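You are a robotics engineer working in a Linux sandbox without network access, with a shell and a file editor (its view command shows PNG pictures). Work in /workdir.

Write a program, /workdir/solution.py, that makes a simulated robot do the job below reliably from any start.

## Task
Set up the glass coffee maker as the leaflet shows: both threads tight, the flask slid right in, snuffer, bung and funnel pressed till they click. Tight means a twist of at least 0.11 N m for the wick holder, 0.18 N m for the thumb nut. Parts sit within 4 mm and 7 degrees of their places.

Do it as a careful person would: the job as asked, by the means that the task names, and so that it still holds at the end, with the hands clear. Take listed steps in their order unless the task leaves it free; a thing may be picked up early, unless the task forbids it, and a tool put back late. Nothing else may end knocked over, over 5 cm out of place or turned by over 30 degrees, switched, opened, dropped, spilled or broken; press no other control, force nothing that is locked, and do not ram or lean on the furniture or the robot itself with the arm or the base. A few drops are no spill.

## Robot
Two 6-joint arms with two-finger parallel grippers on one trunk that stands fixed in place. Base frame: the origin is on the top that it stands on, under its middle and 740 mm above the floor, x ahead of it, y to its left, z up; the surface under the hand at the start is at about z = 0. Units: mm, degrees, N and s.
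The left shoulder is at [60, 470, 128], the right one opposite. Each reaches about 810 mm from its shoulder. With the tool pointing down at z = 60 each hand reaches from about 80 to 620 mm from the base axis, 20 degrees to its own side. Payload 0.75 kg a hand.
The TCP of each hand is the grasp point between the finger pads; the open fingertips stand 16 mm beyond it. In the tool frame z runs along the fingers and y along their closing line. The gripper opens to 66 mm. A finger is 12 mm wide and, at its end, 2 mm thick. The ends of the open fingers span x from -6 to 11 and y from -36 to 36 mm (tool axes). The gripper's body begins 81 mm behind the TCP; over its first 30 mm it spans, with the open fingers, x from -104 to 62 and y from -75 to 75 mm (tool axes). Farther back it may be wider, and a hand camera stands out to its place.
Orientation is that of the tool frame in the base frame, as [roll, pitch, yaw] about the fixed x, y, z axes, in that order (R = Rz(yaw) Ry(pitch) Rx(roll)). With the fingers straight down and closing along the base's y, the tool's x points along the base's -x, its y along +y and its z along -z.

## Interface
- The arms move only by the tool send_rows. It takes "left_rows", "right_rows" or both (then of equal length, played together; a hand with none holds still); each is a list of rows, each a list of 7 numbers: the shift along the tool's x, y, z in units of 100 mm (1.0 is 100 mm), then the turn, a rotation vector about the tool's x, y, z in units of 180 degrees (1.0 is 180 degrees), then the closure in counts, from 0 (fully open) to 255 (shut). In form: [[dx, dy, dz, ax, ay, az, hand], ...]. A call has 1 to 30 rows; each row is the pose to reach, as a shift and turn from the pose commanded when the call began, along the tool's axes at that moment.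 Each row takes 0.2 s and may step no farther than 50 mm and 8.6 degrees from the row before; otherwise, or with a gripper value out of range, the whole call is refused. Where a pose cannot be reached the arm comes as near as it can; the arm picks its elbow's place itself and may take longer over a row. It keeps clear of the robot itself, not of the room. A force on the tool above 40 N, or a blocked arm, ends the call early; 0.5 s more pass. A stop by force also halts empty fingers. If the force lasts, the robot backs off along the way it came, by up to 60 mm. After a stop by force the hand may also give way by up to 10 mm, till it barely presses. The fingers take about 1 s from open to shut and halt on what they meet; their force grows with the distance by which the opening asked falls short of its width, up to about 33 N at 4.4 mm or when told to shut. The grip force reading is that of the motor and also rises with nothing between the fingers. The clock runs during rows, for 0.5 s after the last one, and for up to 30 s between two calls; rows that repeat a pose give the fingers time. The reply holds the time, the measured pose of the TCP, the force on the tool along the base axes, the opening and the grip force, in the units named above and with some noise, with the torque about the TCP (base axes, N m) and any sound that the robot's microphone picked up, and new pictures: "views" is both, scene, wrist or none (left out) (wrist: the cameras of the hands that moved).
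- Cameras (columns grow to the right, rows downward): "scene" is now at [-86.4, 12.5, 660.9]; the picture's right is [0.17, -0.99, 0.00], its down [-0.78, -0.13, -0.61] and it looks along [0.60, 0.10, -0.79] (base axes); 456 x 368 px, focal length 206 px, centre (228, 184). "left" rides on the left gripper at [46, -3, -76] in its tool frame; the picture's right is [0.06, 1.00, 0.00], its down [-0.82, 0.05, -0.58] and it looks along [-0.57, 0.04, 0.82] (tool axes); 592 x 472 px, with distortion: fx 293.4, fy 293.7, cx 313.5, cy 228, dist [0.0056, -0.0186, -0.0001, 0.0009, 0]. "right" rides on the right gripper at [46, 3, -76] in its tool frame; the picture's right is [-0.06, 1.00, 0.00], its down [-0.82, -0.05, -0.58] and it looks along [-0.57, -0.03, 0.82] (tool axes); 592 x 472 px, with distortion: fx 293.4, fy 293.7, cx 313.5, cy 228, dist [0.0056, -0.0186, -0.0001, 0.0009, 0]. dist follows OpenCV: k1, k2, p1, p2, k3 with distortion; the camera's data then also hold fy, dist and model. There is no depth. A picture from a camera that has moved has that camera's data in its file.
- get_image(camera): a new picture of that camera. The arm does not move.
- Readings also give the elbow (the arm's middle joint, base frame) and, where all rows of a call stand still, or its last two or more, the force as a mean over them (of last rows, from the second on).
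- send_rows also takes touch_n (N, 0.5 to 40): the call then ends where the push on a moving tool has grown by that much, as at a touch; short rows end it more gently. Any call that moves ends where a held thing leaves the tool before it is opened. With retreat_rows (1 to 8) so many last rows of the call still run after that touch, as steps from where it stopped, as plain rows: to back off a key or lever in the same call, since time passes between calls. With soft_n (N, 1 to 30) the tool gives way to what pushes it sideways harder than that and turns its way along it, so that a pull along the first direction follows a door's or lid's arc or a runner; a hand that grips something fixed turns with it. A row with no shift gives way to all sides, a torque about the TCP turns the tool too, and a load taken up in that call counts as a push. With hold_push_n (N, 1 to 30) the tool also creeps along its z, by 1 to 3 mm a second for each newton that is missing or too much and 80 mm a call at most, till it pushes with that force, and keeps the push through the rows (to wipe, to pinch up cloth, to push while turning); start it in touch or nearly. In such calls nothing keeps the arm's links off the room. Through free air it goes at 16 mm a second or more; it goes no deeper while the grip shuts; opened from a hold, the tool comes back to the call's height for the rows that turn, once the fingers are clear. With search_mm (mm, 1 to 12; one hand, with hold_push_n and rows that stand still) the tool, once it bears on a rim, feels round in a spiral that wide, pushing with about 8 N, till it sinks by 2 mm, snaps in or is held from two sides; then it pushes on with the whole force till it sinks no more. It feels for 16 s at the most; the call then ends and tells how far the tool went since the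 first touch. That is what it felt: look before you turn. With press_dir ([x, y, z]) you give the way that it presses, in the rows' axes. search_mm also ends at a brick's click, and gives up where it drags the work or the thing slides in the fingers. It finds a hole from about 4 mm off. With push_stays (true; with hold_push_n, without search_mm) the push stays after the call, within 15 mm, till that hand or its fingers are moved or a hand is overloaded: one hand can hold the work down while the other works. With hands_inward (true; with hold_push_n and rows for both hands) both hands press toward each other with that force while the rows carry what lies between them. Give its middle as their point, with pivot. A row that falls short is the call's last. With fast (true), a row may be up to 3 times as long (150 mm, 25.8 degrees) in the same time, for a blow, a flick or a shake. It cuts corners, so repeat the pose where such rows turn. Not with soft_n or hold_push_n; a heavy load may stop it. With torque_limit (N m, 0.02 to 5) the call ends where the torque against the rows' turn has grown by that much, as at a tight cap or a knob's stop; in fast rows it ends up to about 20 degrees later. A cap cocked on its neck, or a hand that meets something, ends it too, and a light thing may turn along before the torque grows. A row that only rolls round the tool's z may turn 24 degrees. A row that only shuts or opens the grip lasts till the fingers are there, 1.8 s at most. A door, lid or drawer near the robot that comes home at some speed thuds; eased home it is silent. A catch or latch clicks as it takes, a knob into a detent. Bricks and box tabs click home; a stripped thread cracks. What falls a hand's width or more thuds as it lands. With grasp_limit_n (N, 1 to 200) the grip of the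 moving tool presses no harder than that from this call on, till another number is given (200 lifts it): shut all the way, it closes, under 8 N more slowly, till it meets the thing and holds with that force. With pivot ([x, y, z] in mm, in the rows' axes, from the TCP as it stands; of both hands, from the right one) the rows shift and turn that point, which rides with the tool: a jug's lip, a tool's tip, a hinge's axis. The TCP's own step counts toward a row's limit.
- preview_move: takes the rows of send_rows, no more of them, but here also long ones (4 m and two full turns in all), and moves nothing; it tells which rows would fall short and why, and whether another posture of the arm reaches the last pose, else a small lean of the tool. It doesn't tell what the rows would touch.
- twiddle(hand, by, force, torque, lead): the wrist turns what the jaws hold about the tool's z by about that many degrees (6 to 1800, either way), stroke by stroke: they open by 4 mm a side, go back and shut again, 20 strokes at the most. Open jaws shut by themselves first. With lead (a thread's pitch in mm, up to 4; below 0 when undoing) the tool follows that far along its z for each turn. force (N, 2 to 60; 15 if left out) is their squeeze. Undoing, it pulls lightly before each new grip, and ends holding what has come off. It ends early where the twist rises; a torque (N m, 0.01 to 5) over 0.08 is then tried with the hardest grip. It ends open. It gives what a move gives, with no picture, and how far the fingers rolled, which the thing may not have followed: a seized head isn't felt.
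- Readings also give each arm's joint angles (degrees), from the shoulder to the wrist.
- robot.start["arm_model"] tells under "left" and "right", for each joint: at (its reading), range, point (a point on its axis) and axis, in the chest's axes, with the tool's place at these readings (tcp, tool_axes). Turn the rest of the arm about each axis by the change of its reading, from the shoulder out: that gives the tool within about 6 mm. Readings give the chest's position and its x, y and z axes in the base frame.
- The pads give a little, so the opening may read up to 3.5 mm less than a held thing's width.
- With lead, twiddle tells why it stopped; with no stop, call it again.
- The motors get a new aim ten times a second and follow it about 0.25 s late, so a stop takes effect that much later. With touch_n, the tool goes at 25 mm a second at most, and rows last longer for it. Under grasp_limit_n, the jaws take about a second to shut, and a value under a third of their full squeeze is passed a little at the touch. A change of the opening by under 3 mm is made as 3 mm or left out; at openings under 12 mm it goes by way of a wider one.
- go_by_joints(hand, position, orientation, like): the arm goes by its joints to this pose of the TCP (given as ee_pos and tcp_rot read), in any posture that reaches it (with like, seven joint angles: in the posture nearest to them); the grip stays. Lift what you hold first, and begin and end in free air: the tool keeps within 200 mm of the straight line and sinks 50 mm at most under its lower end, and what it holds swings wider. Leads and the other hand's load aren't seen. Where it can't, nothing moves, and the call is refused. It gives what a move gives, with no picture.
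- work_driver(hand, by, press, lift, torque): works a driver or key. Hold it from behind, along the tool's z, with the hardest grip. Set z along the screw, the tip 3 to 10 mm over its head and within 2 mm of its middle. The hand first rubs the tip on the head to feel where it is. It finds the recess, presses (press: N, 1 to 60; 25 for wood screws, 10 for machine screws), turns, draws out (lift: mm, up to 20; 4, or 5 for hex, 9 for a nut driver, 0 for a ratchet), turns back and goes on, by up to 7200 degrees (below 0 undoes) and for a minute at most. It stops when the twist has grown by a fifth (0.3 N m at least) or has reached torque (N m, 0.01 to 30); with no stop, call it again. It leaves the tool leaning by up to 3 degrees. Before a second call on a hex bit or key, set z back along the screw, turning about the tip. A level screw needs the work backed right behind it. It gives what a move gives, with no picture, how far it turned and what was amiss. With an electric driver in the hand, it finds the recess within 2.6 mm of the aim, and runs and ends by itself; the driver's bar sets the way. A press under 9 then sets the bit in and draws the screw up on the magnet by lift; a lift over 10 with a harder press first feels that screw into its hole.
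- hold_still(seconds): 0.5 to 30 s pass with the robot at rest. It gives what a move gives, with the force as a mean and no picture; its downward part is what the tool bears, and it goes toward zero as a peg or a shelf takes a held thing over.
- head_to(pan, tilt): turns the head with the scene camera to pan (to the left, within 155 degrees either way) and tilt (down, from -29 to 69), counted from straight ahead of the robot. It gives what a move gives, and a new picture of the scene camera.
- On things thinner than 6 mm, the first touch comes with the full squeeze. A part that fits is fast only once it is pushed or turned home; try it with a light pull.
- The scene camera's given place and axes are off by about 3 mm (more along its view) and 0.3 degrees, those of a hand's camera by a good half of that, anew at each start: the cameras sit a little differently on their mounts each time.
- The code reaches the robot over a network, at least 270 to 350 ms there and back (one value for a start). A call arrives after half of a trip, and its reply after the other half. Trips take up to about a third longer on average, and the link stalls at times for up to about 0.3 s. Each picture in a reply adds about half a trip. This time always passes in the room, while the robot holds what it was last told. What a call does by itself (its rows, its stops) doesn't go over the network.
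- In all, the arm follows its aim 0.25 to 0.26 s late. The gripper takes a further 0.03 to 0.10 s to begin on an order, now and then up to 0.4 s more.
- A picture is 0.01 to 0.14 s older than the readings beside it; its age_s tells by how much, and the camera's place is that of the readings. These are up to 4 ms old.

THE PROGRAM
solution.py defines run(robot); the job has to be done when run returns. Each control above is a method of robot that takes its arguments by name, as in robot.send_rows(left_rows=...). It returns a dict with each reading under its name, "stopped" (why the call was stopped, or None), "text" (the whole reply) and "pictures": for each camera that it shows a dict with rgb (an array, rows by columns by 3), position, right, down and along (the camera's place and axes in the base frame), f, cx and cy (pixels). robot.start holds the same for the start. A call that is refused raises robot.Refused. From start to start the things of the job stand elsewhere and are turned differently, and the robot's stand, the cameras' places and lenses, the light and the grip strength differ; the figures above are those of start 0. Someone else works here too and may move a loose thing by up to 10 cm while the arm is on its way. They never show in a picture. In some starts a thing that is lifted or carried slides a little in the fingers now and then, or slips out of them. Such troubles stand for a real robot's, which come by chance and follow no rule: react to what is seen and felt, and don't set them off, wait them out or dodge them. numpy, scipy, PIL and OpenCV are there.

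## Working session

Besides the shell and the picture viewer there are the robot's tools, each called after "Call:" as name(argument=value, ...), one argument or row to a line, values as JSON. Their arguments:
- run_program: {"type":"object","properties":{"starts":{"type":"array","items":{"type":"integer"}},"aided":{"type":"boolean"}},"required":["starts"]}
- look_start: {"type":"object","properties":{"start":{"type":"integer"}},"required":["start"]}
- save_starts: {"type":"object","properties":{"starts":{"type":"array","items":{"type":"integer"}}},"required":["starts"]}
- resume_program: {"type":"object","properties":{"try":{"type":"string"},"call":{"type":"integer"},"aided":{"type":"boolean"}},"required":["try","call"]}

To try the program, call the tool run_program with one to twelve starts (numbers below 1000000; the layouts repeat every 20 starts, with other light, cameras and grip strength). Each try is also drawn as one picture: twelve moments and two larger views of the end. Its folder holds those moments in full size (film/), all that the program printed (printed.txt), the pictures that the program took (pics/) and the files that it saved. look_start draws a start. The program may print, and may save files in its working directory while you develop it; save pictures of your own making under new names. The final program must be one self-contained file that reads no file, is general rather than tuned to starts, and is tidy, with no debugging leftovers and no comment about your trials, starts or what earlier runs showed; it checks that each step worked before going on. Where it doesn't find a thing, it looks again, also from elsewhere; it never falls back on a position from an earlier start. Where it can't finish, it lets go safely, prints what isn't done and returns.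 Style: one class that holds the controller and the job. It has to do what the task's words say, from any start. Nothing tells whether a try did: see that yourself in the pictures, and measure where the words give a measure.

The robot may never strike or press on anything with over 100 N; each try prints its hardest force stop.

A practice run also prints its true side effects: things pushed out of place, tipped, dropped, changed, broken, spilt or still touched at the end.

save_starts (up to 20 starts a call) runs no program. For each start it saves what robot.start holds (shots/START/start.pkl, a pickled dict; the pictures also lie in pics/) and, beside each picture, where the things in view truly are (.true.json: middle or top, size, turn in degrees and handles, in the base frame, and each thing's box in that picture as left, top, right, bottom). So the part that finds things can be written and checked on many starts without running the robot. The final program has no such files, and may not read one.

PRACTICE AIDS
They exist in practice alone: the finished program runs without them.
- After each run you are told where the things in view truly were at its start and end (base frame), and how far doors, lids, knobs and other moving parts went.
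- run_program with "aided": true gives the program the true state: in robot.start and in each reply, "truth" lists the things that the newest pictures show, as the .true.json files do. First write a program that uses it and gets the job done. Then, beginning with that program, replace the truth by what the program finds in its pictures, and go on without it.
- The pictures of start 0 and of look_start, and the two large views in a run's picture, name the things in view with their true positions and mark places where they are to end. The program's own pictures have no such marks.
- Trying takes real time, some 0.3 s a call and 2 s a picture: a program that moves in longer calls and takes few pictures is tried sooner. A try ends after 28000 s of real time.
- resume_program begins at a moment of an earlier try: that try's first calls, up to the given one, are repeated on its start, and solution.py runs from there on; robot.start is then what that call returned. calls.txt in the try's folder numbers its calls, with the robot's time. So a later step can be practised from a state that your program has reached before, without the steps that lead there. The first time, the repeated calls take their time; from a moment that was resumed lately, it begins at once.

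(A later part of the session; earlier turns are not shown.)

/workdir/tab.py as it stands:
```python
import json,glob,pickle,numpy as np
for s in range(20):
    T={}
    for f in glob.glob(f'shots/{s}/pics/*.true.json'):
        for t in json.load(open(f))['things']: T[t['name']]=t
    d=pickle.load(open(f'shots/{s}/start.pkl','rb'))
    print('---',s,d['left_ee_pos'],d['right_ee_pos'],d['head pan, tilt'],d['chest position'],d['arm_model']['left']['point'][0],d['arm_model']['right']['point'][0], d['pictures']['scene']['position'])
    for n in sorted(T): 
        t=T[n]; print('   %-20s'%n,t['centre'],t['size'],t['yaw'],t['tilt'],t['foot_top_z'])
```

Call:
run_program(
  starts=[17],
  aided=true,
)

```text
start 17: the program ran to its end; ended at 17 s after 8 calls; force stops 0; side effects: none; picture: runs/003_start17/film.png
truly, at the start (base frame, mm): coffee maker stand middle [205.0, -12.0, 104.0], turned -130.0 degrees; spirit burner middle [-26.0, 125.0, 18.0], turned -89.0 degrees; flask bracket middle [151.0, 172.0, 10.0], turned -62.0 degrees; coffee flask middle [112.0, -210.0, 63.0], turned -106.0 degrees; filter rod middle [278.0, -371.0, 75.0], turned -123.0 degrees; funnel lid middle [9.0, -322.0, 17.0], turned -107.0 degrees; wick holder middle [44.0, 101.0, 14.0], turned -114.0 degrees; snuffer cap middle [15.0, 208.0, 9.0], turned -71.0 degrees; thumb nut middle [110.0, 301.0, 12.0], turned -63.0 degrees; rubber bung middle [49.0, -94.0, 12.0], turned -108.0 degrees; glass funnel middle [321.0, -304.0, 127.0], turned -123.0 degrees; leaflet middle [499.0, 55.0, 133.0], turned -98.0 degrees; funnel holder middle [308.0, -331.0, 65.0], turned -123.0 degrees
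truly, at the end (base frame, mm): coffee maker stand middle [205.0, -12.0, 104.0], turned -130.0 degrees; spirit burner middle [-26.0, 125.0, 18.0], turned -89.0 degrees; flask bracket middle [151.0, 172.0, 10.0], turned -62.0 degrees; coffee flask middle [112.0, -210.0, 63.0], turned -106.0 degrees; filter rod middle [278.0, -371.0, 75.0], turned -123.0 degrees; funnel lid middle [9.0, -322.0, 17.0], turned -107.0 degrees; wick holder middle [44.0, 101.0, 14.0], turned -114.0 degrees; snuffer cap middle [15.0, 208.0, 9.0], turned -71.0 degrees; thumb nut middle [110.0, 301.0, 12.0], turned -63.0 degrees; rubber bung middle [49.0, -94.0, 12.0], turned -108.0 degrees; glass funnel middle [321.0, -304.0, 127.0], turned -123.0 degrees; leaflet middle [499.0, 55.0, 133.0], turned -98.0 degrees; funnel holder middle [308.0, -331.0, 65.0], turned -123.0 degrees
_pos: [247.7, -251.5, 328.2]
right_tcp_rot: [179.9, -0.2, 179.8]
right_force: [0.3, 1.9, 0.7]
right_mean force: [1.35, 1.22, 0.9]
right_torque: [-0.01, -0.01, -0.04]
right_finger_gap: 66.0
right_finger_force: 0.1
right_joint angles: [49.1, -10.6, 0.0, 82.3, 0.3, 108.3, 49.4]
right_elbow: [61.9, -466.9, 433.9]
left joints allow a turn about the tool's z of: [220.0, -120.0]
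chest position: [-0.0, -0.1, 127.9]
chest axes: [[1.0, 0.0, 0.0], [0.0, 1.0, 0.0], [0.0, 0.0, 1.0]]
head pan, tilt: [-12.4, 63.6]
{'stopped': None, 'text': 'every row is in reach', 'every row is in reach': '', 'truth': [{'name': 'coffee maker stand', 'centre': [205.0, -12.0, 104.0], 'size': [154.0, 124.0, 207.0], 'yaw': -130.0, 'tilt': 0, 'foot_top_z': [0.0, 207.0]}, {'name': 'spirit burner', 'centre': [-26.0, 125.0, 18.0], 'size': [52.0, 52.0, 36.0], 'yaw': -89.0, 'tilt': 0, 'foot_top_z': [0.0, 36.0]}, {'name': 'flask bracket', 'centre': [151.0, 172.0, 10.0], 'size': [116.0, 56.0, 20.0], 'yaw': -62.0, 'tilt': 0, 'foot_top_z': [0.0, 20.0]}, {'name': 'coffee flask', 'centre': [112.0, -210.0, 63.0], 'size': [80.0, 80.0, 126.0], 'yaw': -106.0, 'tilt': 0, 'foot_top_z': [0.0, 126.0]}, {'name': 'filter rod', 'centre': [278.0, -371.0, 75.0], 'size': [34.0, 34.0, 117.0], 'yaw': -123.0, 'tilt': 0, 'foot_top_z': [16.0, 133.0]}, {'name': 'funnel lid', 'centre': [9.0, -322.0, 17.0], 'size': [74.0, 74.0, 34.0], 'yaw': -107.0, 'tilt': 0, 'foot_top_z': [0.0, 34.0], 'handles': [[9.0, -322.0, 30.0]]}, {'name': 'wick holder', 'centre': [44.0, 101.0, 14.0], 'size': [31.0, 31.0, 27.0], 'yaw': -114.0, 'tilt': 0, 'foot_top_z': [0.0, 27.0]}, {'name': 'snuffer cap', 'centre': [15.0, 208.0, 9.0], 'size': [18.0, 18.0, 18.0], 'yaw': -71.0, 'tilt': 0, 'foot_top_z': [0.0, 18.0]}, {'name': 'thumb nut', 'centre': [110.0, 301.0, 12.0], 'size': [28.0, 28.0, 23.0], 'yaw': -63.0, 'tilt': 0, 'foot_top_z': [0.0, 23.0]}, {'name': 'rubber bung', 'centre': [49.0, -94.0, 12.0], 'size': [42.0, 42.0, 24.0], 'yaw': -108.0, 'tilt': 0, 'foot_top_z': [0.0, 24.0]}, {'name': 'glass funnel', 'centre': [321.0, -304.0, 127.0], 'size': [70.0, 70.0, 217.0], 'yaw': -123.0, 'tilt': 0, 'foot_top_z': [18.0, 235.0], 'handles': [[321.0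, -304.0, 138.0]]}, {'name': 'leaflet', 'centre': [499.0, 55.0, 133.0], 'size': [420.0, 193.0, 265.0], 'yaw': -98.0, 'tilt': 0, 'foot_top_z': [0.0, 265.0]}, {'name': 'funnel holder', 'centre': [308.0, -331.0, 65.0], 'size': [150.0, 80.0, 130.0], 'yaw': -123.0, 'tilt': 0, 'foot_top_z': [0.0, 130.0]}], 'pictures': {}}
```

```bash
cd /workdir; ls -R runs/003_start17 | head -60; head -c 3500 runs/003_start17/printed.txt; cat runs/003_start17/calls.txt | cut -c1-300
```

```text
runs/003_start17:
calls.txt
film
film.png
log.pkl
pics
printed.txt
solution.py

runs/003_start17/film:
00_0s.png
01_0s.png
02_6s.png
03_6s.png
04_6s.png
05_6s.png
06_14s.png
07_14s.png
08_14s.png
09_14s.png
10_17s.png
11_17s.png

runs/003_start17/pics:
000_left.json
000_left.png
000_right.json
000_right.png
000_scene.json
000_scene.png
002_left.json
002_left.png
003_left.json
003_left.png
005_left.json
005_left.png
006_left.json
006_left.png
007_left.json
007_left.png
009_left.json
009_left.png
['Refused', '__class__', '__delattr__', '__dict__', '__dir__', '__doc__', '__eq__', '__firstlineno__', '__format__', '__ge__', '__getattr__', '__getattribute__', '__getstate__', '__gt__', '__hash__', '__init__', '__init_subclass__', '__le__', '__lt__', '__module__', '__ne__', '__new__', '__reduce__', '__reduce_ex__', '__repr__', '__setattr__', '__sizeof__', '__static_attributes__', '__str__', '__subclasshook__', '__weakref__', '_answer', '_n', 'start']
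right to [ 250. -250.  330.] err [-1.8 -0.9 -1.6] [ 0.2  0.2 -0.2] F [0.9, 2.8, 1.8] None
clock: 1.9
left_ee_pos: [276.6, 85.9, 296.8]
left_tcp_rot: [179.0, -0.6, 179.8]
left_force: [0.3, -1.1, 0.2]
left_mean force: [0.0, -0.21, -0.08]
left_torque: [0.0, 0.04, -0.01]
left_finger_gap: 66.0
left_finger_force: 0.1
left_joint angles: [60.6, 21.9, 0.0, 46.2, 0.1, 113.1, 60.3]
left_elbow: [142.0, 325.0, 383.9]
right_ee_pos: [248.2, -250.9, 328.4]
right_tcp_rot: [179.8, -0.2, 179.8]
right_force: [0.9, 2.8, 1.8]
right_mean force: [2.27, 2.59, 3.02]
right_torque: [-0.01, 0.01, -0.04]
right_finger_gap: 66.0
right_finger_force: 0.0
right_joint angles: [49.2, -10.5, 0.0, 82.2, 0.3, 108.3, 49.5]
right_elbow: [62.9, -467.0, 433.8]
right joints allow a turn about the tool's z of: [120.0, -220.0]
chest position: [-0.0, -0.1, 127.9]
chest axes: [[1.0, 0.0, 0.0], [0.0, 1.0, 0.0], [0.0, 0.0, 1.0]]
head pan, tilt: [-12.4, 63.6]
dict_keys(['stopped', 'text', 'clock', 'left_ee_pos', 'left_tcp_rot', 'left_force', 'left_mean force', 'left_torque', 'left_finger_gap', 'left_finger_force', 'left_joint angles', 'left_elbow', 'right_ee_pos', 'right_tcp_rot', 'right_force', 'right_mean force', 'right_torque', 'right_finger_gap', 'right_finger_force', 'right_joint angles', 'right_elbow', "right joints allow a turn about the tool's z of", 'chest position', 'chest axes', 'head pan, tilt', 'truth', 'pictures'])
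left to [330.  60. 300.] err [ 0.3  0.5 -4.5] [0.3 0.4 0.3] F [-0.8, 0.1, -0.9] None
left to [400. 150. 260.] err [-1.6 -1.7 -7.8] [ 0.3  0.7 -0. ] F [3.3, -5.0, 2.2] None
left to [400.   0. 260.] err [ 1.5 25.3 -0.7] [-0.1  0.3  0.1] F [-1.5, 3.6, -1.2] None
left to [390. 150. 170.] err [-1.6 20.1 -5.8] [0.1 0.7 0.1] F [3.4, -4.3, 0.9] None
left to [390. -30. 170.] err [-1.  24.6 -2.4] [0.1 0.4 0.1] F [-4.5, 8.0, -3.3] None
left to [380.  60. 100.] err [ -1.2  19.5 -11.5] [ 0.3  0.7 -0.2] F [3.5, -5.0, 0.4] None
clock: 16.0
left_ee_pos: [378.8, 79.5, 88.5]
left_tcp_rot: [179.8, 9.3, 171.8]
left_force: [3.5, -5.0, 0.4]
left_mean force: [3.51, -5.53, -0.32]
left_torque: [0.07, 0.03, 0.0]
left_finger_gap: 66.0
left_finger_force: 0.1
left_joint angles: [53.5, 27.7, 0.0, 77.8, -7.3, 68.3, 47.6]
left_elbow: [175.0, 315.1, 366.1]
right_ee_pos: [247.7, -251.5, 328.2]
right_tcp_rot: [179.9, -0.2, 179.8]
right_force: [0.3, 1.9, 0.7]
right_mean force: [1.35, 1.22, 0.9]
right_torque: [-0.01, -0.01, -0.04]
right_finger_gap: 66.0
right_finger_force: 0.1
right_joint angles: [49.1, -10.6, 0.0, 82.3, 0.3, 108.3, 49.4]
right_elbow: [61.9, -466.9, 433.9]
left joints allow a turn about the tool's z of: [220.0, -120.0]
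chest position: [-0.0, -0.1, 127.9]
chest axes: [[1.0, 0.0, 0.0], [0.0, 1.0, 0.0], [0.0, 0.0, 1.0]]
head pan, tilt: [-12.4, 63.6]
{'stopped': None, 'text': 'every row is in reach', 'every row is in reach': '', 'truth': [{'name': 'coffee maker stand', 'centre': [205.0, -12.0, 104.0], 'size': [154.0, 124.0, 207.0], 'yaw': -130.0, 'tilt': 0, 'foot_top_z': [0.0, 207.0]}, {'name': 'spirit burner', 'centre': [-26.0, 125.0, 181 1.9 s send_rows
2 4.0 s send_rows
3 6.4 s send_rows
4 8.4 s send_rows
5 11.2 s send_rows
6 13.8 s send_rows
7 16.0 s send_rows
8 16.5 s preview_move
```

View /workdir/runs/003_start17/film.png

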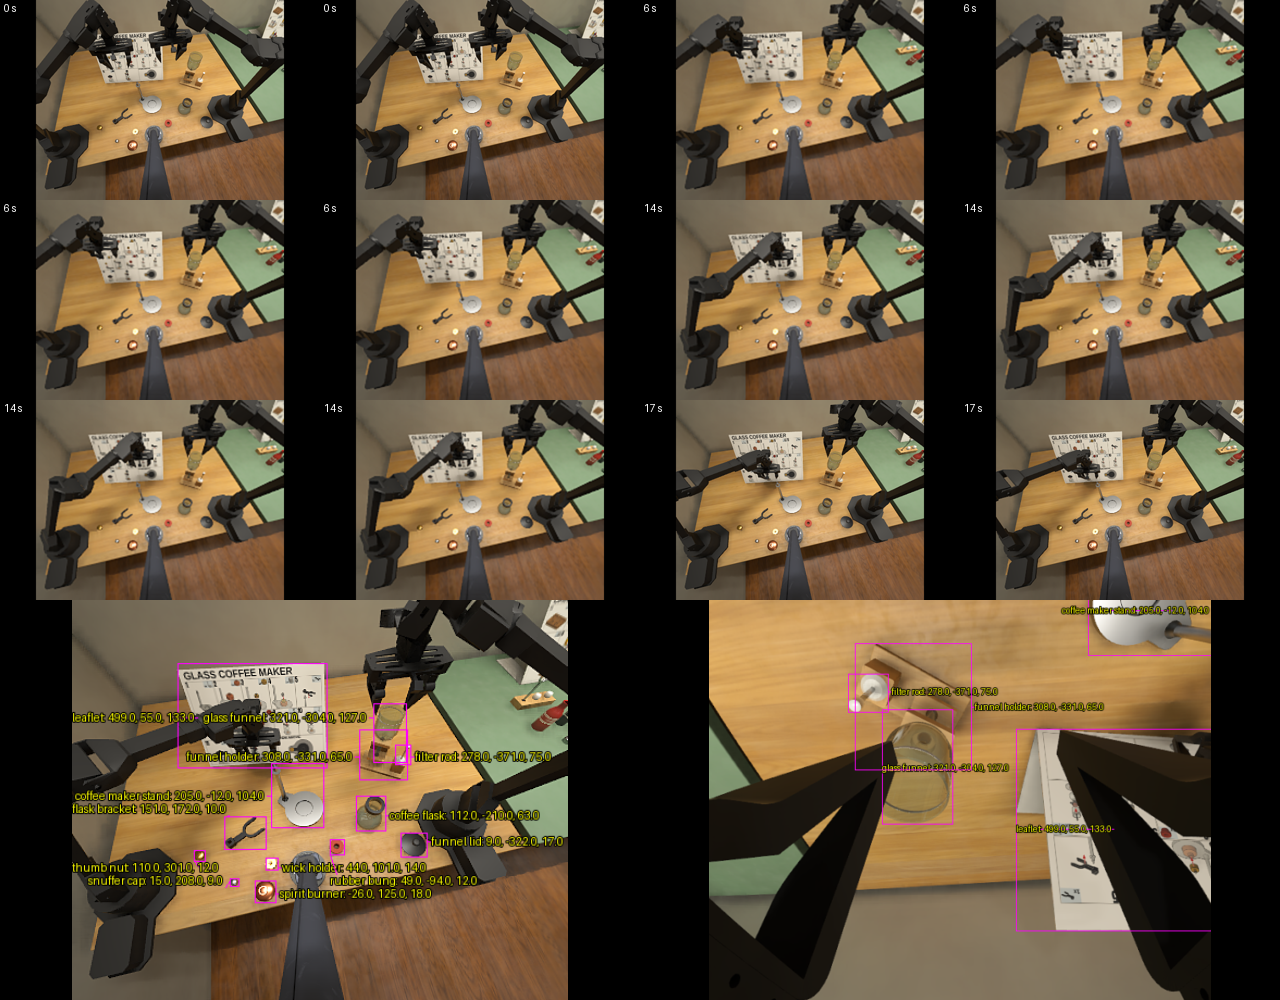

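```bash
cd /workdir; python3 -c "
import cv2,numpy as np,pickle
L=pickle.load(open('runs/003_start17/log.pkl','rb'))
for r in L[1:]: print([l for l in r['text'].split('\n') if not l.startswith(('left_','right_','chest','head','clock'))])
ims=[cv2.imread(f'runs/003_start17/pics/{k:03d}_left.png')[::-1,::-1] for k in (2,3,5,6,7,9)]
cv2.imwrite('pics/a.png',np.vstack([np.hstack(ims[:3]),np.hstack(ims[3:])]))
"
```

```text
["left joints allow a turn about the tool's z of: [220.0, -120.0]"]
["left joints allow a turn about the tool's z of: [210.0, -130.0]"]
['left hand out of reach, approached as far as the arm can: row 5 (row 5: the arm is stretched; short by 23.0 mm and 0.0 degrees)', "left joints allow a turn about the tool's z of: [220.0, -130.0]"]
["left joints allow a turn about the tool's z of: [210.0, -130.0]"]
["left joints allow a turn about the tool's z of: [220.0, -120.0]"]
["left joints allow a turn about the tool's z of: [220.0, -120.0]"]
```

View /workdir/pics/a.png

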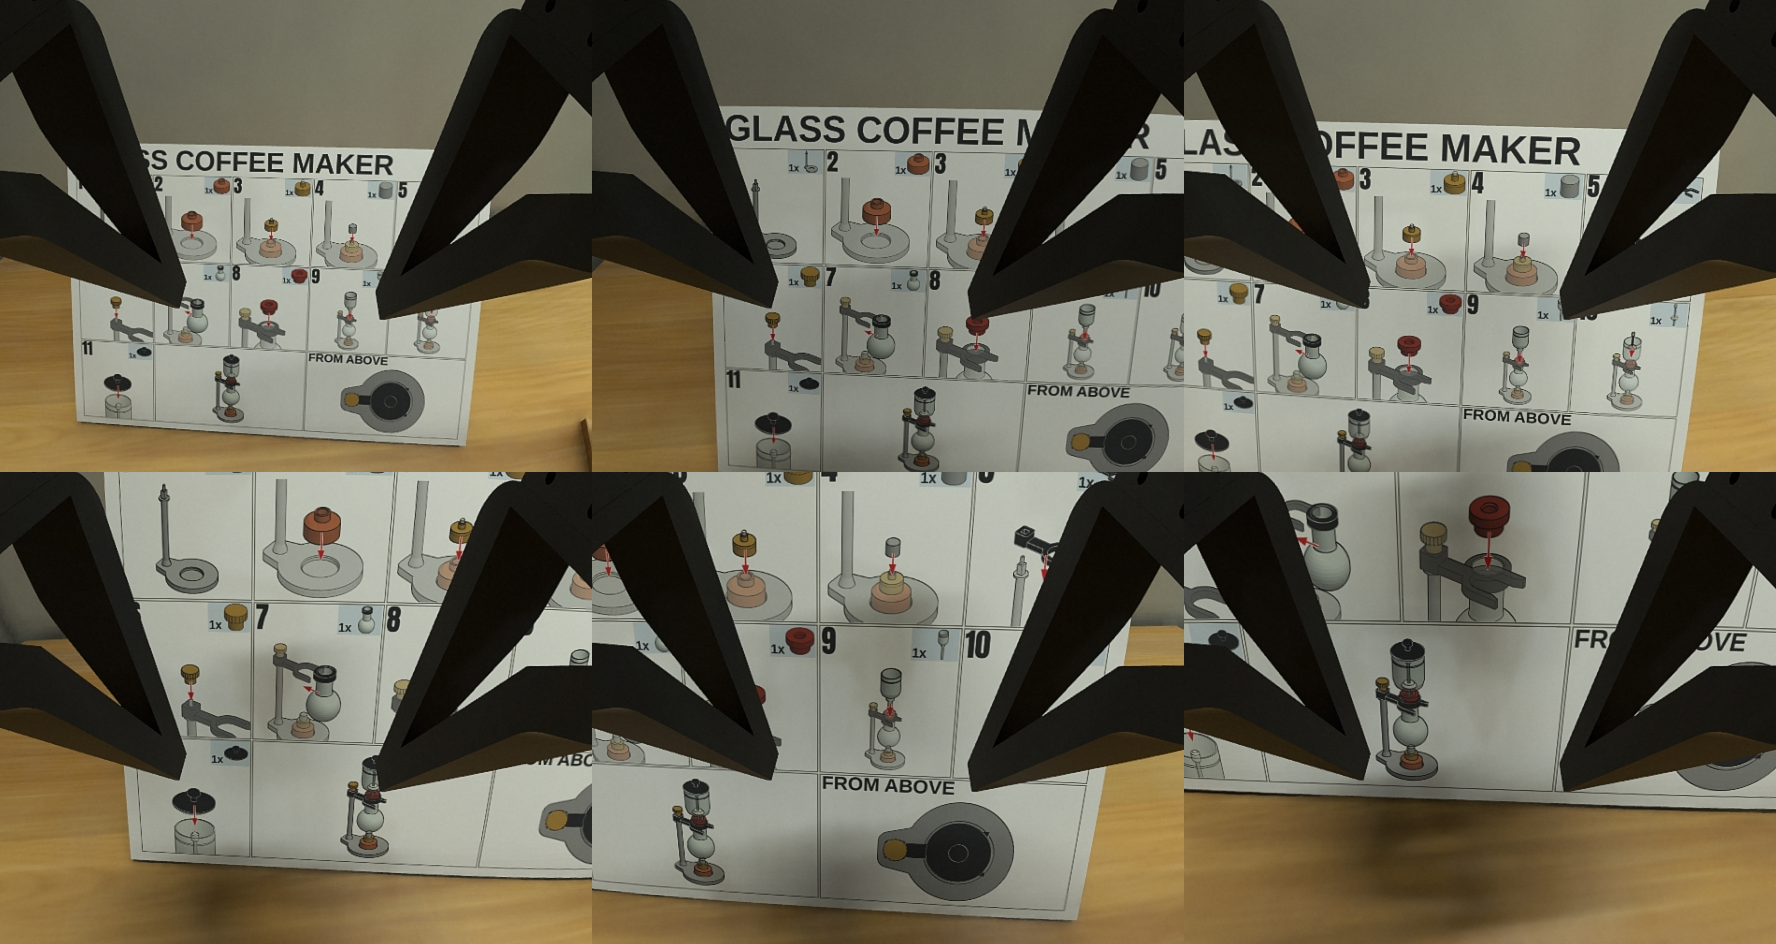

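```bash
cd /workdir
cat > dev/kin0.py <<'E'
import numpy as np, pickle
from scipy.spatial.transform import Rotation as Rot
np.set_printoptions(precision=3,suppress=True,linewidth=160)
def zero(m):
    at=np.radians(m['at']); P=np.array(m['point']); A=np.array(m['axis']); 
    tcp=np.array(m['tcp']); R=np.array(m['tool_axes']).T
    for j in range(7):
        if j==2: continue
        Q=Rot.from_rotvec(-at[j]*A[j]/np.linalg.norm(A[j])).as_matrix()
        c=P[j].copy()
        P[j+1:]=(P[j+1:]-c)@Q.T+c; A[j+1:]=A[j+1:]@Q.T; tcp=Q@(tcp-c)+c; R=Q@R
    return P,A,tcp,R
for s in (0,3,17):
  d=pickle.load(open(f'shots/{s}/start.pkl','rb'))
  for h in ('left','right'):
    P,A,t,R=zero(d['arm_model'][h]); print(h); print(np.c_[P,A]); print(t); print(R)
E
python3 dev/kin0.py | head -60
```

```text
left
[[ 60.    470.    -48.      0.      0.     -1.   ]
 [ 60.    470.     -0.      0.      1.      0.   ]
 [ 60.    470.     -0.      0.      0.      0.   ]
 [119.537 470.003 300.022   0.      1.      0.   ]
 [119.54  469.979 500.052   0.      0.     -1.   ]
 [119.518 470.018 599.984   0.      1.      0.   ]
 [119.466 469.93  704.707   0.     -0.     -1.   ]]
[119.323 470.025 799.728]
[[ 1.     0.001 -0.001]
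 [-0.001  1.     0.   ]
 [ 0.001  0.     1.   ]]
right
[[  60.    -470.     -48.       0.       0.       1.   ]
 [  60.    -470.      -0.      -0.       1.       0.   ]
 [  60.    -470.      -0.       0.       0.       0.   ]
 [ 119.588 -469.998  299.989   -0.       1.       0.   ]
 [ 119.5   -470.044  500.016    0.      -0.       1.   ]
 [ 119.565 -470.042  600.029   -0.       1.       0.   ]
 [ 119.565 -470.039  704.758    0.      -0.       1.   ]]
[ 119.589 -470.029  799.785]
[[ 1.    -0.001 -0.001]
 [ 0.001  1.    -0.   ]
 [ 0.001 -0.     1.   ]]
left
[[ 60.    470.    -48.      0.      0.     -1.   ]
 [ 60.    470.      0.     -0.      1.      0.   ]
 [ 60.    470.      0.      0.      0.      0.   ]
 [119.58  470.032 300.027  -0.      1.     -0.   ]
 [119.586 469.96  499.953   0.      0.     -1.   ]
 [119.511 470.025 600.033  -0.      1.     -0.   ]
 [119.471 470.022 704.855   0.     -0.     -1.   ]]
[119.434 470.038 799.774]
[[ 1.     0.001 -0.001]
 [-0.001  1.     0.   ]
 [ 0.001 -0.     1.   ]]
right
[[  60.    -470.     -48.       0.       0.       1.   ]
 [  60.    -470.       0.      -0.       1.       0.   ]
 [  60.    -470.       0.       0.       0.       0.   ]
 [ 119.535 -470.035  300.06    -0.       1.       0.   ]
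 [ 119.505 -470.013  499.992   -0.      -0.       1.   ]
 [ 119.506 -469.994  600.026   -0.       1.       0.   ]
 [ 119.422 -470.035  704.745   -0.       0.       1.   ]]
[ 119.383 -470.042  799.763]
[[ 1.    -0.001 -0.001]
 [ 0.001  1.     0.   ]
 [ 0.001  0.     1.   ]]
left
[[ 60.    470.    -48.      0.      0.     -1.   ]
 [ 60.    470.      0.      0.      1.      0.   ]
 [ 60.    470.      0.      0.      0.      0.   ]
 [119.541 470.035 300.044   0.      1.      0.   ]
 [119.529 469.948 500.028  -0.      0.     -1.   ]
 [119.578 469.948 600.025   0.      1.      0.   ]
 [119.53  469.974 704.746  -0.      0.     -1.   ]]
[119.49  470.009 799.766]
[[ 1.     0.001 -0.001]
 [-0.001  1.    -0.   ]
 [ 0.001  0.     1.   ]]
```

```bash
cd /workdir; cat > dev/kin.py <<'E'
import numpy as np, cv2, pickle
from scipy.spatial.transform import Rotation as Rot
DOWN=np.diag([-1.,1,-1])
def rz(a):
    c,s=np.cos(np.radians(a)),np.sin(np.radians(a)); return np.array([[c,-s,0],[s,c,0],[0,0,1]])
def ry(a):
    c,s=np.cos(np.radians(a)),np.sin(np.radians(a)); return np.array([[c,0,s],[0,1,0],[-s,0,c]])
def rx(a):
    c,s=np.cos(np.radians(a)),np.sin(np.radians(a)); return np.array([[1,0,0],[0,c,-s],[0,s,c]])
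SH={'left':np.array([60.,470,128]),'right':np.array([60.,-470,128])}
UP=np.array([59.55,0,300]); LU=np.linalg.norm(UP); AU=np.degrees(np.arctan2(UP[0],UP[2])); LF=300.; LH=199.8
LO=np.array([-175,-104,2,-175,-105,-175.]); HI=np.array([175,70,178,175,126,175.])
def qint(h,q7):
    q=np.array(q7,float)[[0,1,3,4,5,6]]
    return q*np.array([-1,1,1,-1,1,-1]) if h=='left' else q
def fk(h,q,full=False):
    R0=rz(q[0]); R1=R0@ry(q[1]); e=SH[h]+R1@UP; R2=R1@ry(q[2]); w=e+R2[:,2]*LF
    R3=R2@rz(q[3]); R4=R3@ry(q[4]); R=R4@rz(q[5]); p=w+R[:,2]*LH
    if full: return p,R,np.array([SH[h],SH[h],e,w,w,w]),np.array([R0[:,2],R0[:,1],R0[:,1],R2[:,2],R3[:,1],R[:,2]])
    return p,R
def jac(h,q):
    p,R,P,A=fk(h,q,True); return np.vstack([np.cross(A,p-P).T,A.T])
def ik(h,p,R,near=None):
    w=p-R[:,2]*LH-SH[h]; r=np.hypot(w[0],w[1]); d=np.hypot(r,w[2])
    c=(d*d-LU*LU-LF*LF)/(2*LU*LF)
    if abs(c)>1: return None
    b=np.degrees(np.arccos(c)); q0=np.degrees(np.arctan2(w[1],w[0]))
    q1=np.degrees(np.arctan2(r,w[2])-np.arctan2(LF*np.sin(np.radians(b)),LU+LF*c))-AU; q2=b+AU
    M=(rz(q0)@ry(q1+q2)).T@R
    q4=np.degrees(np.arccos(np.clip(M[2,2],-1,1))); q3=np.degrees(np.arctan2(M[1,2],M[0,2])); q5=np.degrees(np.arctan2(M[2,1],-M[2,0]))
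    a=np.array([q0,q1,q2,q3,q4,q5]); b=np.array([q0,q1,q2,(q3+360)%360-180,-q4,(q5+360)%360-180])
    if near is None: return a
    return a if np.abs(a-near)[3:].sum()<=np.abs(b-near)[3:].sum() else b
class B:
    def __init__(s,robot):
        s.r=robot; s.last=robot.start; s.cmd={}; s.g={'left':0,'right':0}; s.log=[dict(robot.start)]
        for h in ('left','right'):
            s.cmd[h]=s.read(h)
    def read(s,h):
        return np.array(s.last[h+'_ee_pos']),Rot.from_euler('xyz',s.last[h+'_tcp_rot'],degrees=True).as_matrix()
    def note(s,r,**k):
        s.last=r; d=dict(r); d['cmd']=dict(s.cmd); d.update(k); s.log.append(d); return r
    def joints(s,h,p,R):
        s.cmd[h]=(np.array(p,float),R)
        return s.note(s.r.go_by_joints(hand=h,position=[float(x) for x in p],orientation=Rot.from_matrix(R).as_euler('xyz',degrees=True).tolist()),hand=h)
    def go(s,h,p,R=None,g=None,views=None,step=30,rest=2,say=False,tag=None,**k):
        p0,R0=s.cmd[h]; p=np.array(p,float)
        if R is None: R=R0
        d=R0.T@(p-p0); w=Rot.from_matrix(R0.T@R).as_rotvec()
        n=int(min(30-rest,max(1,np.ceil(np.linalg.norm(d)/step),np.ceil(np.degrees(np.linalg.norm(w))/7))))
        if g is not None: s.g[h]=g
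        rows=[[*(d*t/100),*(w*t/np.pi),s.g[h]] for t in list(np.arange(1,n+1)/n)+[1]*rest]
        a={h+'_rows':[[float(x) for x in r] for r in rows]}
        if views: a['views']=views
        s.cmd[h]=(p,R); s.note(s.r.send_rows(**a,**k),hand=h,tag=tag)
        pm,Rm=s.read(h)
        odd=[l for l in s.last['text'].split('\n') if not l.startswith(('left_','right_','chest','head','clock')) and 'joints allow' not in l]
        if say or odd: print(h,'to',p.round(1),'err',(pm-p).round(1),np.degrees(Rot.from_matrix(Rm@R.T).as_rotvec()).round(1),'F',s.last[h+'_force'],s.last['stopped'],odd)
        return s.last
    def pic(s,c,tag=None): return s.note(s.r.get_image(camera=c),tag=tag)
    def dump(s,n='log.pkl'):
        pickle.dump(s.log,open(n,'wb'))
E
cat dev/kin.py > solution.py; cat >> solution.py <<'E'
def run(robot):
    b=B(robot)
    b.joints('right',[300,-260,300],DOWN)
    b.joints('left',[300,200,300],DOWN)
    for h,c in (('right',np.array([300,-260,300.])),('left',np.array([300,200,300.]))):
        for ax in range(3):
            e=np.eye(3)[ax]
            for t in (3,6,9,12,15,18,15,12,9,6,3,0,-3,-6,-9,-12,-15,-18,-10,0):
                b.go(h,c+e*t,tag='fr',rest=1)
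    b.note(robot.hold_still(seconds=5))
    b.go('right',[300,-120,330],rz(90)@ry(-55)@DOWN)
    for yaw in (0,-45,-90,-135,-180):
        b.go('left',[300,130,290],rz(yaw)@DOWN,g=0 if yaw!=-180 else 255); b.pic('right','grip')
    b.go('left',[300,130,290],rz(-90)@DOWN,g=128,views='wrist')
    b.go('left',[300,130,290],rz(0)@DOWN,g=255,views='both')
    b.dump()
E
```

```text
(no output)
```

Call:
run_program(
  starts=[1],
  aided=true,
)

```text
start 1: the program ran to its end; ended at 185 s after 136 calls; force stops 0; side effects: none; picture: runs/004_start1/film.png
truly, at the start (base frame, mm): coffee maker stand middle [221.0, -12.0, 104.0], turned 94.0 degrees; spirit burner middle [297.0, -221.0, 18.0], turned 106.0 degrees; flask bracket middle [101.0, -177.0, 10.0], turned 104.0 degrees; coffee flask middle [233.0, 204.0, 63.0], turned 69.0 degrees; filter rod middle [100.0, 288.0, 75.0], turned 57.0 degrees; funnel lid middle [243.0, 323.0, 17.0], turned 119.0 degrees; wick holder middle [354.0, 8.0, 14.0], turned 67.0 degrees; snuffer cap middle [257.0, -321.0, 9.0], turned 61.0 degrees; thumb nut middle [168.0, -379.0, 12.0], turned 70.0 degrees; rubber bung middle [351.0, 95.0, 12.0], turned 110.0 degrees; glass funnel middle [56.0, 221.0, 127.0], turned 57.0 degrees; funnel holder middle [70.0, 248.0, 65.0], turned 57.0 degrees
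truly, at the end (base frame, mm): coffee maker stand middle [221.0, -12.0, 104.0], turned 94.0 degrees; spirit burner middle [297.0, -221.0, 18.0], turned 106.0 degrees; flask bracket middle [101.0, -177.0, 10.0], turned 104.0 degrees; coffee flask middle [233.0, 204.0, 63.0], turned 69.0 degrees; filter rod middle [100.0, 288.0, 75.0], turned 57.0 degrees; funnel lid middle [243.0, 323.0, 17.0], turned 119.0 degrees; wick holder middle [354.0, 8.0, 14.0], turned 67.0 degrees; snuffer cap middle [257.0, -321.0, 9.0], turned 61.0 degrees; thumb nut middle [168.0, -379.0, 12.0], turned 70.0 degrees; rubber bung middle [351.0, 95.0, 12.0], turned 110.0 degrees; glass funnel middle [56.0, 221.0, 127.0], turned 57.0 degrees; funnel holder middle [70.0, 248.0, 65.0], turned 57.0 degrees
```

```bash
cd /workdir; python3 -c "import matplotlib; print(matplotlib.__version__)"; cat > dev/an1.py <<'E'
import sys; sys.path.insert(0,'dev')
from kin import *
np.set_printoptions(precision=2,suppress=True,linewidth=200)
L=pickle.load(open('runs/004_start1/log.pkl','rb'))
for i,r in enumerate(L[1:64]):
    h=r['hand']; p,R=r['cmd'][h]
    pm=np.array(r[h+'_ee_pos']); Rm=Rot.from_euler('xyz',r[h+'_tcp_rot'],degrees=True).as_matrix()
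    q=qint(h,r[h+'_joint angles']); qc=ik(h,p,R,q); qm=ik(h,pm,Rm,q)
    print(h[0],p,pm-p,'dq',qm-qc,'F',r[h+'_force'], 'fk',np.abs(fk(h,q)[0]-pm).max().round(1))
ims=[(r['pictures']['right']['rgb'][::-1,::-1,::-1]) for r in L if r.get('tag')=='grip']
ims+=[L[-1]['pictures']['left']['rgb'][::-1,::-1,::-1]]
cv2.imwrite('pics/a.png',np.vstack([np.hstack(ims[:3]),np.hstack(ims[3:])]))
E
python3 dev/an1.py
```

```text
r [ 300. -260.  300.] [ 1.4  3.9 -6.2] dq [ 0.32  1.29 -0.2   0.06  0.19  0.23] F [2.8, 3.6, 2.8] fk 0.2
l [300. 200. 300.] [ 2.2 -3.4 -8.7] dq [-0.09  1.45 -0.1  -0.02  0.13  0.02] F [3.6, -4.1, 2.6] fk 0.5
r [ 303. -260.  300.] [-1.1  2.4 -7.1] dq [ 0.42  0.7   0.62  0.05 -0.04  0.22] F [0.4, 0.7, -0.5] fk 0.2
r [ 306. -260.  300.] [-2.9  1.  -7. ] dq [ 0.44  0.27  1.08  0.05 -0.07  0.15] F [-3.3, -1.4, -2.7] fk 0.3
r [ 309. -260.  300.] [-2.8  0.9 -6.9] dq [ 0.37  0.22  1.11  0.11 -0.12  0.09] F [-3.6, -2.2, -3.4] fk 0.2
r [ 312. -260.  300.] [-2.4  0.4 -6.2] dq [0.26 0.25 0.94 0.11 0.03 0.08] F [-3.6, -0.9, -3.8] fk 0.3
r [ 315. -260.  300.] [-3.   0.1 -5.9] dq [0.29 0.13 1.02 0.1  0.07 0.1 ] F [-3.9, -1.7, -3.0] fk 0.6
r [ 318. -260.  300.] [-3.1  0.8 -7. ] dq [ 0.39  0.15  1.2   0.09 -0.14  0.21] F [-2.8, -1.7, -3.8] fk 0.2
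r [ 315. -260.  300.] [ 0.   0.9 -6.8] dq [ 0.06  0.64  0.61  0.09 -0.03 -0.12] F [-1.2, -0.3, -1.1] fk 0.4
r [ 312. -260.  300.] [ 3.   0.9 -6.7] dq [-0.27  1.09  0.08  0.09  0.04 -0.45] F [3.1, 2.0, 2.2] fk 0.3
r [ 309. -260.  300.] [ 4.3  0.  -7.7] dq [-0.53  1.23  0.14  0.08 -0.01 -0.62] F [3.2, 1.6, 1.3] fk 0.5
r [ 306. -260.  300.] [ 4.3  0.7 -7.3] dq [-0.46  1.23  0.06  0.11 -0.08 -0.54] F [4.5, 2.2, 2.9] fk 0.1
r [ 303. -260.  300.] [ 4.4  0.5 -7.4] dq [-0.46  1.25  0.06  0.04 -0.04 -0.56] F [4.6, 3.0, 2.3] fk 0.5
r [ 300. -260.  300.] [ 4.3  0.6 -7.4] dq [-0.45  1.25  0.08  0.05 -0.05 -0.55] F [3.8, 2.8, 2.7] fk 0.0
r [ 297. -260.  300.] [ 3.8  0.5 -7.3] dq [-0.42  1.16  0.17  0.05 -0.05 -0.51] F [4.9, 1.1, 3.0] fk 0.3
r [ 294. -260.  300.] [ 4.3  0.9 -6.3] dq [-0.44  1.22 -0.09  0.07  0.   -0.53] F [3.1, 2.4, 1.5] fk 0.4
r [ 291. -260.  300.] [ 3.5 -0.4 -6.9] dq [-0.53  1.01  0.27  0.07 -0.   -0.62] F [3.6, 2.0, 1.6] fk 0.3
r [ 288. -260.  300.] [ 3.7  0.6 -6.4] dq [-0.38  1.13  0.05  0.01  0.02 -0.49] F [4.0, 2.2, 2.8] fk 0.2
r [ 285. -260.  300.] [ 3.1  0.  -6.5] dq [-0.4   0.96  0.26  0.02 -0.02 -0.51] F [4.3, 2.4, 2.6] fk 0.2
r [ 282. -260.  300.] [ 3.3  0.3 -6. ] dq [-0.4   1.04  0.08  0.03  0.08 -0.5 ] F [4.0, 2.3, 3.4] fk 0.3
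r [ 290. -260.  300.] [-2.9  0.6 -6.3] dq [ 0.38  0.16  1.06  0.09 -0.09  0.1 ] F [-4.3, -2.9, -3.3] fk 0.2
r [ 300. -260.  300.] [-2.9 -0.3 -6.4] dq [ 0.26  0.04  1.22  0.07 -0.12  0.07] F [-3.8, -1.8, -2.9] fk 0.3
r [ 300. -257.  300.] [-0.9 -1.5 -6.7] dq [-0.14  0.16  1.14  0.07 -0.16 -0.33] F [-3.6, -3.2, -3.4] fk 0.3
r [ 300. -254.  300.] [-0.1 -3.5 -6.3] dq [-0.45  0.08  1.16 -0.   -0.03 -0.56] F [-2.7, -2.3, -3.4] fk 0.2
r [ 300. -251.  300.] [-0.2 -2.9 -7.3] dq [-0.4   0.15  1.27  0.07 -0.14 -0.49] F [-3.0, -3.0, -3.8] fk 0.2
r [ 300. -248.  300.] [ 0.3 -2.5 -6.3] dq [-0.41  0.21  1.    0.09 -0.08 -0.5 ] F [-2.4, -3.6, -3.7] fk 0.4
r [ 300. -245.  300.] [ 0.4 -2.9 -6.6] dq [-0.43  0.2   1.07  0.02 -0.07 -0.53] F [-1.6, -2.8, -3.4] fk 0.3
r [ 300. -242.  300.] [ 1.  -2.7 -6.5] dq [-0.48  0.31  0.92  0.03 -0.03 -0.58] F [-2.7, -3.7, -4.1] fk 0.3
r [ 300. -245.  300.] [ 1.2  0.5 -6.4] dq [-0.14  0.73  0.44  0.1  -0.03 -0.22] F [0.5, 0.3, 0.4] fk 0.2
r [ 300. -248.  300.] [ 1.1  3.3 -6.9] dq [ 0.27  1.11  0.11  0.03 -0.01  0.17] F [3.4, 3.3, 3.4] fk 0.4
r [ 300. -251.  300.] [ 0.7  3.7 -7.3] dq [ 0.34  1.13  0.16  0.09 -0.02  0.15] F [2.4, 3.2, 2.3] fk 0.2
r [ 300. -254.  300.] [ 0.5  3.7 -6.4] dq [0.42 1.09 0.05 0.01 0.07 0.11] F [3.6, 3.5, 3.4] fk 0.4
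r [ 300. -257.  300.] [ 0.6  4.1 -6.6] dq [ 0.43  1.19 -0.02  0.07  0.11  0.14] F [2.4, 3.4, 2.1] fk 0.1
r [ 300. -260.  300.] [ 1.3  3.2 -6.8] dq [0.24 1.16 0.06 0.06 0.06 0.05] F [2.2, 4.1, 2.8] fk 0.1
r [ 300. -263.  300.] [ 1.   3.5 -6.8] dq [0.33 1.16 0.07 0.05 0.05 0.13] F [2.8, 3.2, 1.6] fk 0.3
r [ 300. -266.  300.] [ 0.9  3.7 -6.2] dq [ 0.38  1.19 -0.07  0.04  0.16  0.08] F [2.2, 3.3, 2.8] fk 0.3
r [ 300. -269.  300.] [ 1.3  3.1 -6.9] dq [ 0.21  1.09  0.17  0.11 -0.05 -0.07] F [2.1, 3.4, 2.2] fk 0.4
r [ 300. -272.  300.] [ 1.6  3.6 -6.4] dq [ 0.26  1.22 -0.05  0.1   0.05  0.07] F [2.8, 3.6, 2.7] fk 0.2
r [ 300. -275.  300.] [ 1.5  3.8 -6.3] dq [ 0.31  1.23 -0.07  0.09  0.06  0.12] F [2.7, 2.2, 2.5] fk 0.2
r [ 300. -278.  300.] [ 1.2  3.9 -6.2] dq [ 0.37  1.19 -0.05  0.08  0.07  0.08] F [3.9, 3.7, 2.7] fk 0.1
r [ 300. -270.  300.] [ 0.4 -2.5 -6.2] dq [-0.42  0.25  0.95  0.03 -0.06 -0.52] F [-1.0, -1.9, -2.7] fk 0.3
r [ 300. -260.  300.] [ 0.3 -2.6 -7. ] dq [-0.42  0.18  1.17  0.06 -0.22 -0.52] F [-2.6, -3.7, -4.5] fk 0.4
r [ 300. -260.  303.] [-0.3 -2.4 -6.6] dq [-0.33  0.12  1.16  0.06 -0.15 -0.42] F [-2.1, -4.0, -2.4] fk 0.4
r [ 300. -260.  306.] [ 0.  -1.9 -5.8] dq [-0.29  0.25  0.87  0.06  0.02 -0.39] F [-2.7, -3.1, -3.0] fk 0.5
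r [ 300. -260.  309.] [-0.5 -2.3 -6.4] dq [-0.29  0.09  1.17  0.06 -0.12 -0.38] F [-3.1, -3.5, -4.6] fk 0.1
r [ 300. -260.  312.] [ 0.  -2.  -6.9] dq [-0.31  0.16  1.19  0.06 -0.21 -0.4 ] F [-2.5, -2.7, -3.3] fk 0.3
r [ 300. -260.  315.] [ 0.  -1.7 -6. ] dq [-0.27  0.23  0.94  0.06 -0.03 -0.36] F [-3.0, -2.4, -3.7] fk 0.1
r [ 300. -260.  318.] [ 0.6 -1.3 -6.6] dq [-0.28  0.33  0.96  0.06 -0.14 -0.37] F [-2.4, -2.4, -3.4] fk 0.4
r [ 300. -260.  315.] [ 1.7 -0.3 -3.7] dq [-0.25  0.54  0.14  0.01  0.1  -0.35] F [1.1, -0.1, 0.2] fk 0.4
r [ 300. -260.  312.] [ 2.3  0.5 -3.6] dq [-0.26  0.69 -0.06  0.09  0.08 -0.34] F [1.6, 1.3, 2.4] fk 0.1
r [ 300. -260.  309.] [ 2.6  0.6 -4.9] dq [-0.27  0.79  0.1   0.08 -0.03 -0.36] F [1.2, 1.8, 2.8] fk 0.2
r [ 300. -260.  306.] [ 2.8  1.1 -4.4] dq [-0.18  0.96 -0.19  0.    0.15 -0.29] F [3.8, 1.9, 3.3] fk 0.3
r [ 300. -260.  303.] [ 2.8  1.1 -6.4] dq [-0.21  1.12  0.03  0.05  0.13 -0.31] F [4.6, 2.5, 2.7] fk 0.4
r [ 300. -260.  300.] [ 2.9  1.4 -6.8] dq [-0.18  1.17  0.05  0.05  0.06 -0.28] F [2.5, 2.5, 3.0] fk 0.2
r [ 300. -260.  297.] [ 3.1  1.2 -6.3] dq [-0.24  1.11  0.02  0.06  0.01 -0.33] F [3.6, 3.2, 3.1] fk 0.5
r [ 300. -260.  294.] [ 3.   1.1 -6.3] dq [-0.23  1.19 -0.06  0.05  0.16 -0.33] F [3.1, 3.4, 2.4] fk 0.6
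r [ 300. -260.  291.] [ 2.6  1.  -6.9] dq [-0.2   1.11  0.14  0.05  0.03 -0.3 ] F [3.7, 2.9, 3.1] fk 0.2
r [ 300. -260.  288.] [ 3.   1.4 -7. ] dq [-0.19  1.22  0.03  0.05  0.03 -0.29] F [3.1, 2.7, 2.6] fk 0.3
r [ 300. -260.  285.] [ 2.5  1.  -6.6] dq [-0.19  1.13  0.06  0.05  0.09 -0.29] F [3.7, 2.1, 2.0] fk 0.3
r [ 300. -260.  282.] [ 2.6  1.1 -6.3] dq [-0.19  1.17 -0.05  0.05  0.16 -0.29] F [4.6, 2.6, 2.9] fk 0.3
r [ 300. -260.  290.] [ 0.3 -0.6 -9.9] dq [-0.12  0.86  1.    0.01 -0.02 -0.24] F [-0.8, -1.1, -3.4] fk 0.4
r [ 300. -260.  300.] [ 0.  -1.3 -8.2] dq [-0.2   0.45  1.13  0.04 -0.15 -0.4 ] F [-1.5, -1.6, -2.8] fk 0.3
l [303. 200. 300.] [-2.1 -0.9 -6.8] dq [-0.34  0.37  0.89  0.   -0.05 -0.14] F [-2.6, 1.7, -2.2] fk 0.4Traceback (most recent call last):
  File "<string>", line 1, in <module>
    import matplotlib; print(matplotlib.__version__)
    ^^^^^^^^^^^^^^^^^
ModuleNotFoundError: No module named 'matplotlib'
```

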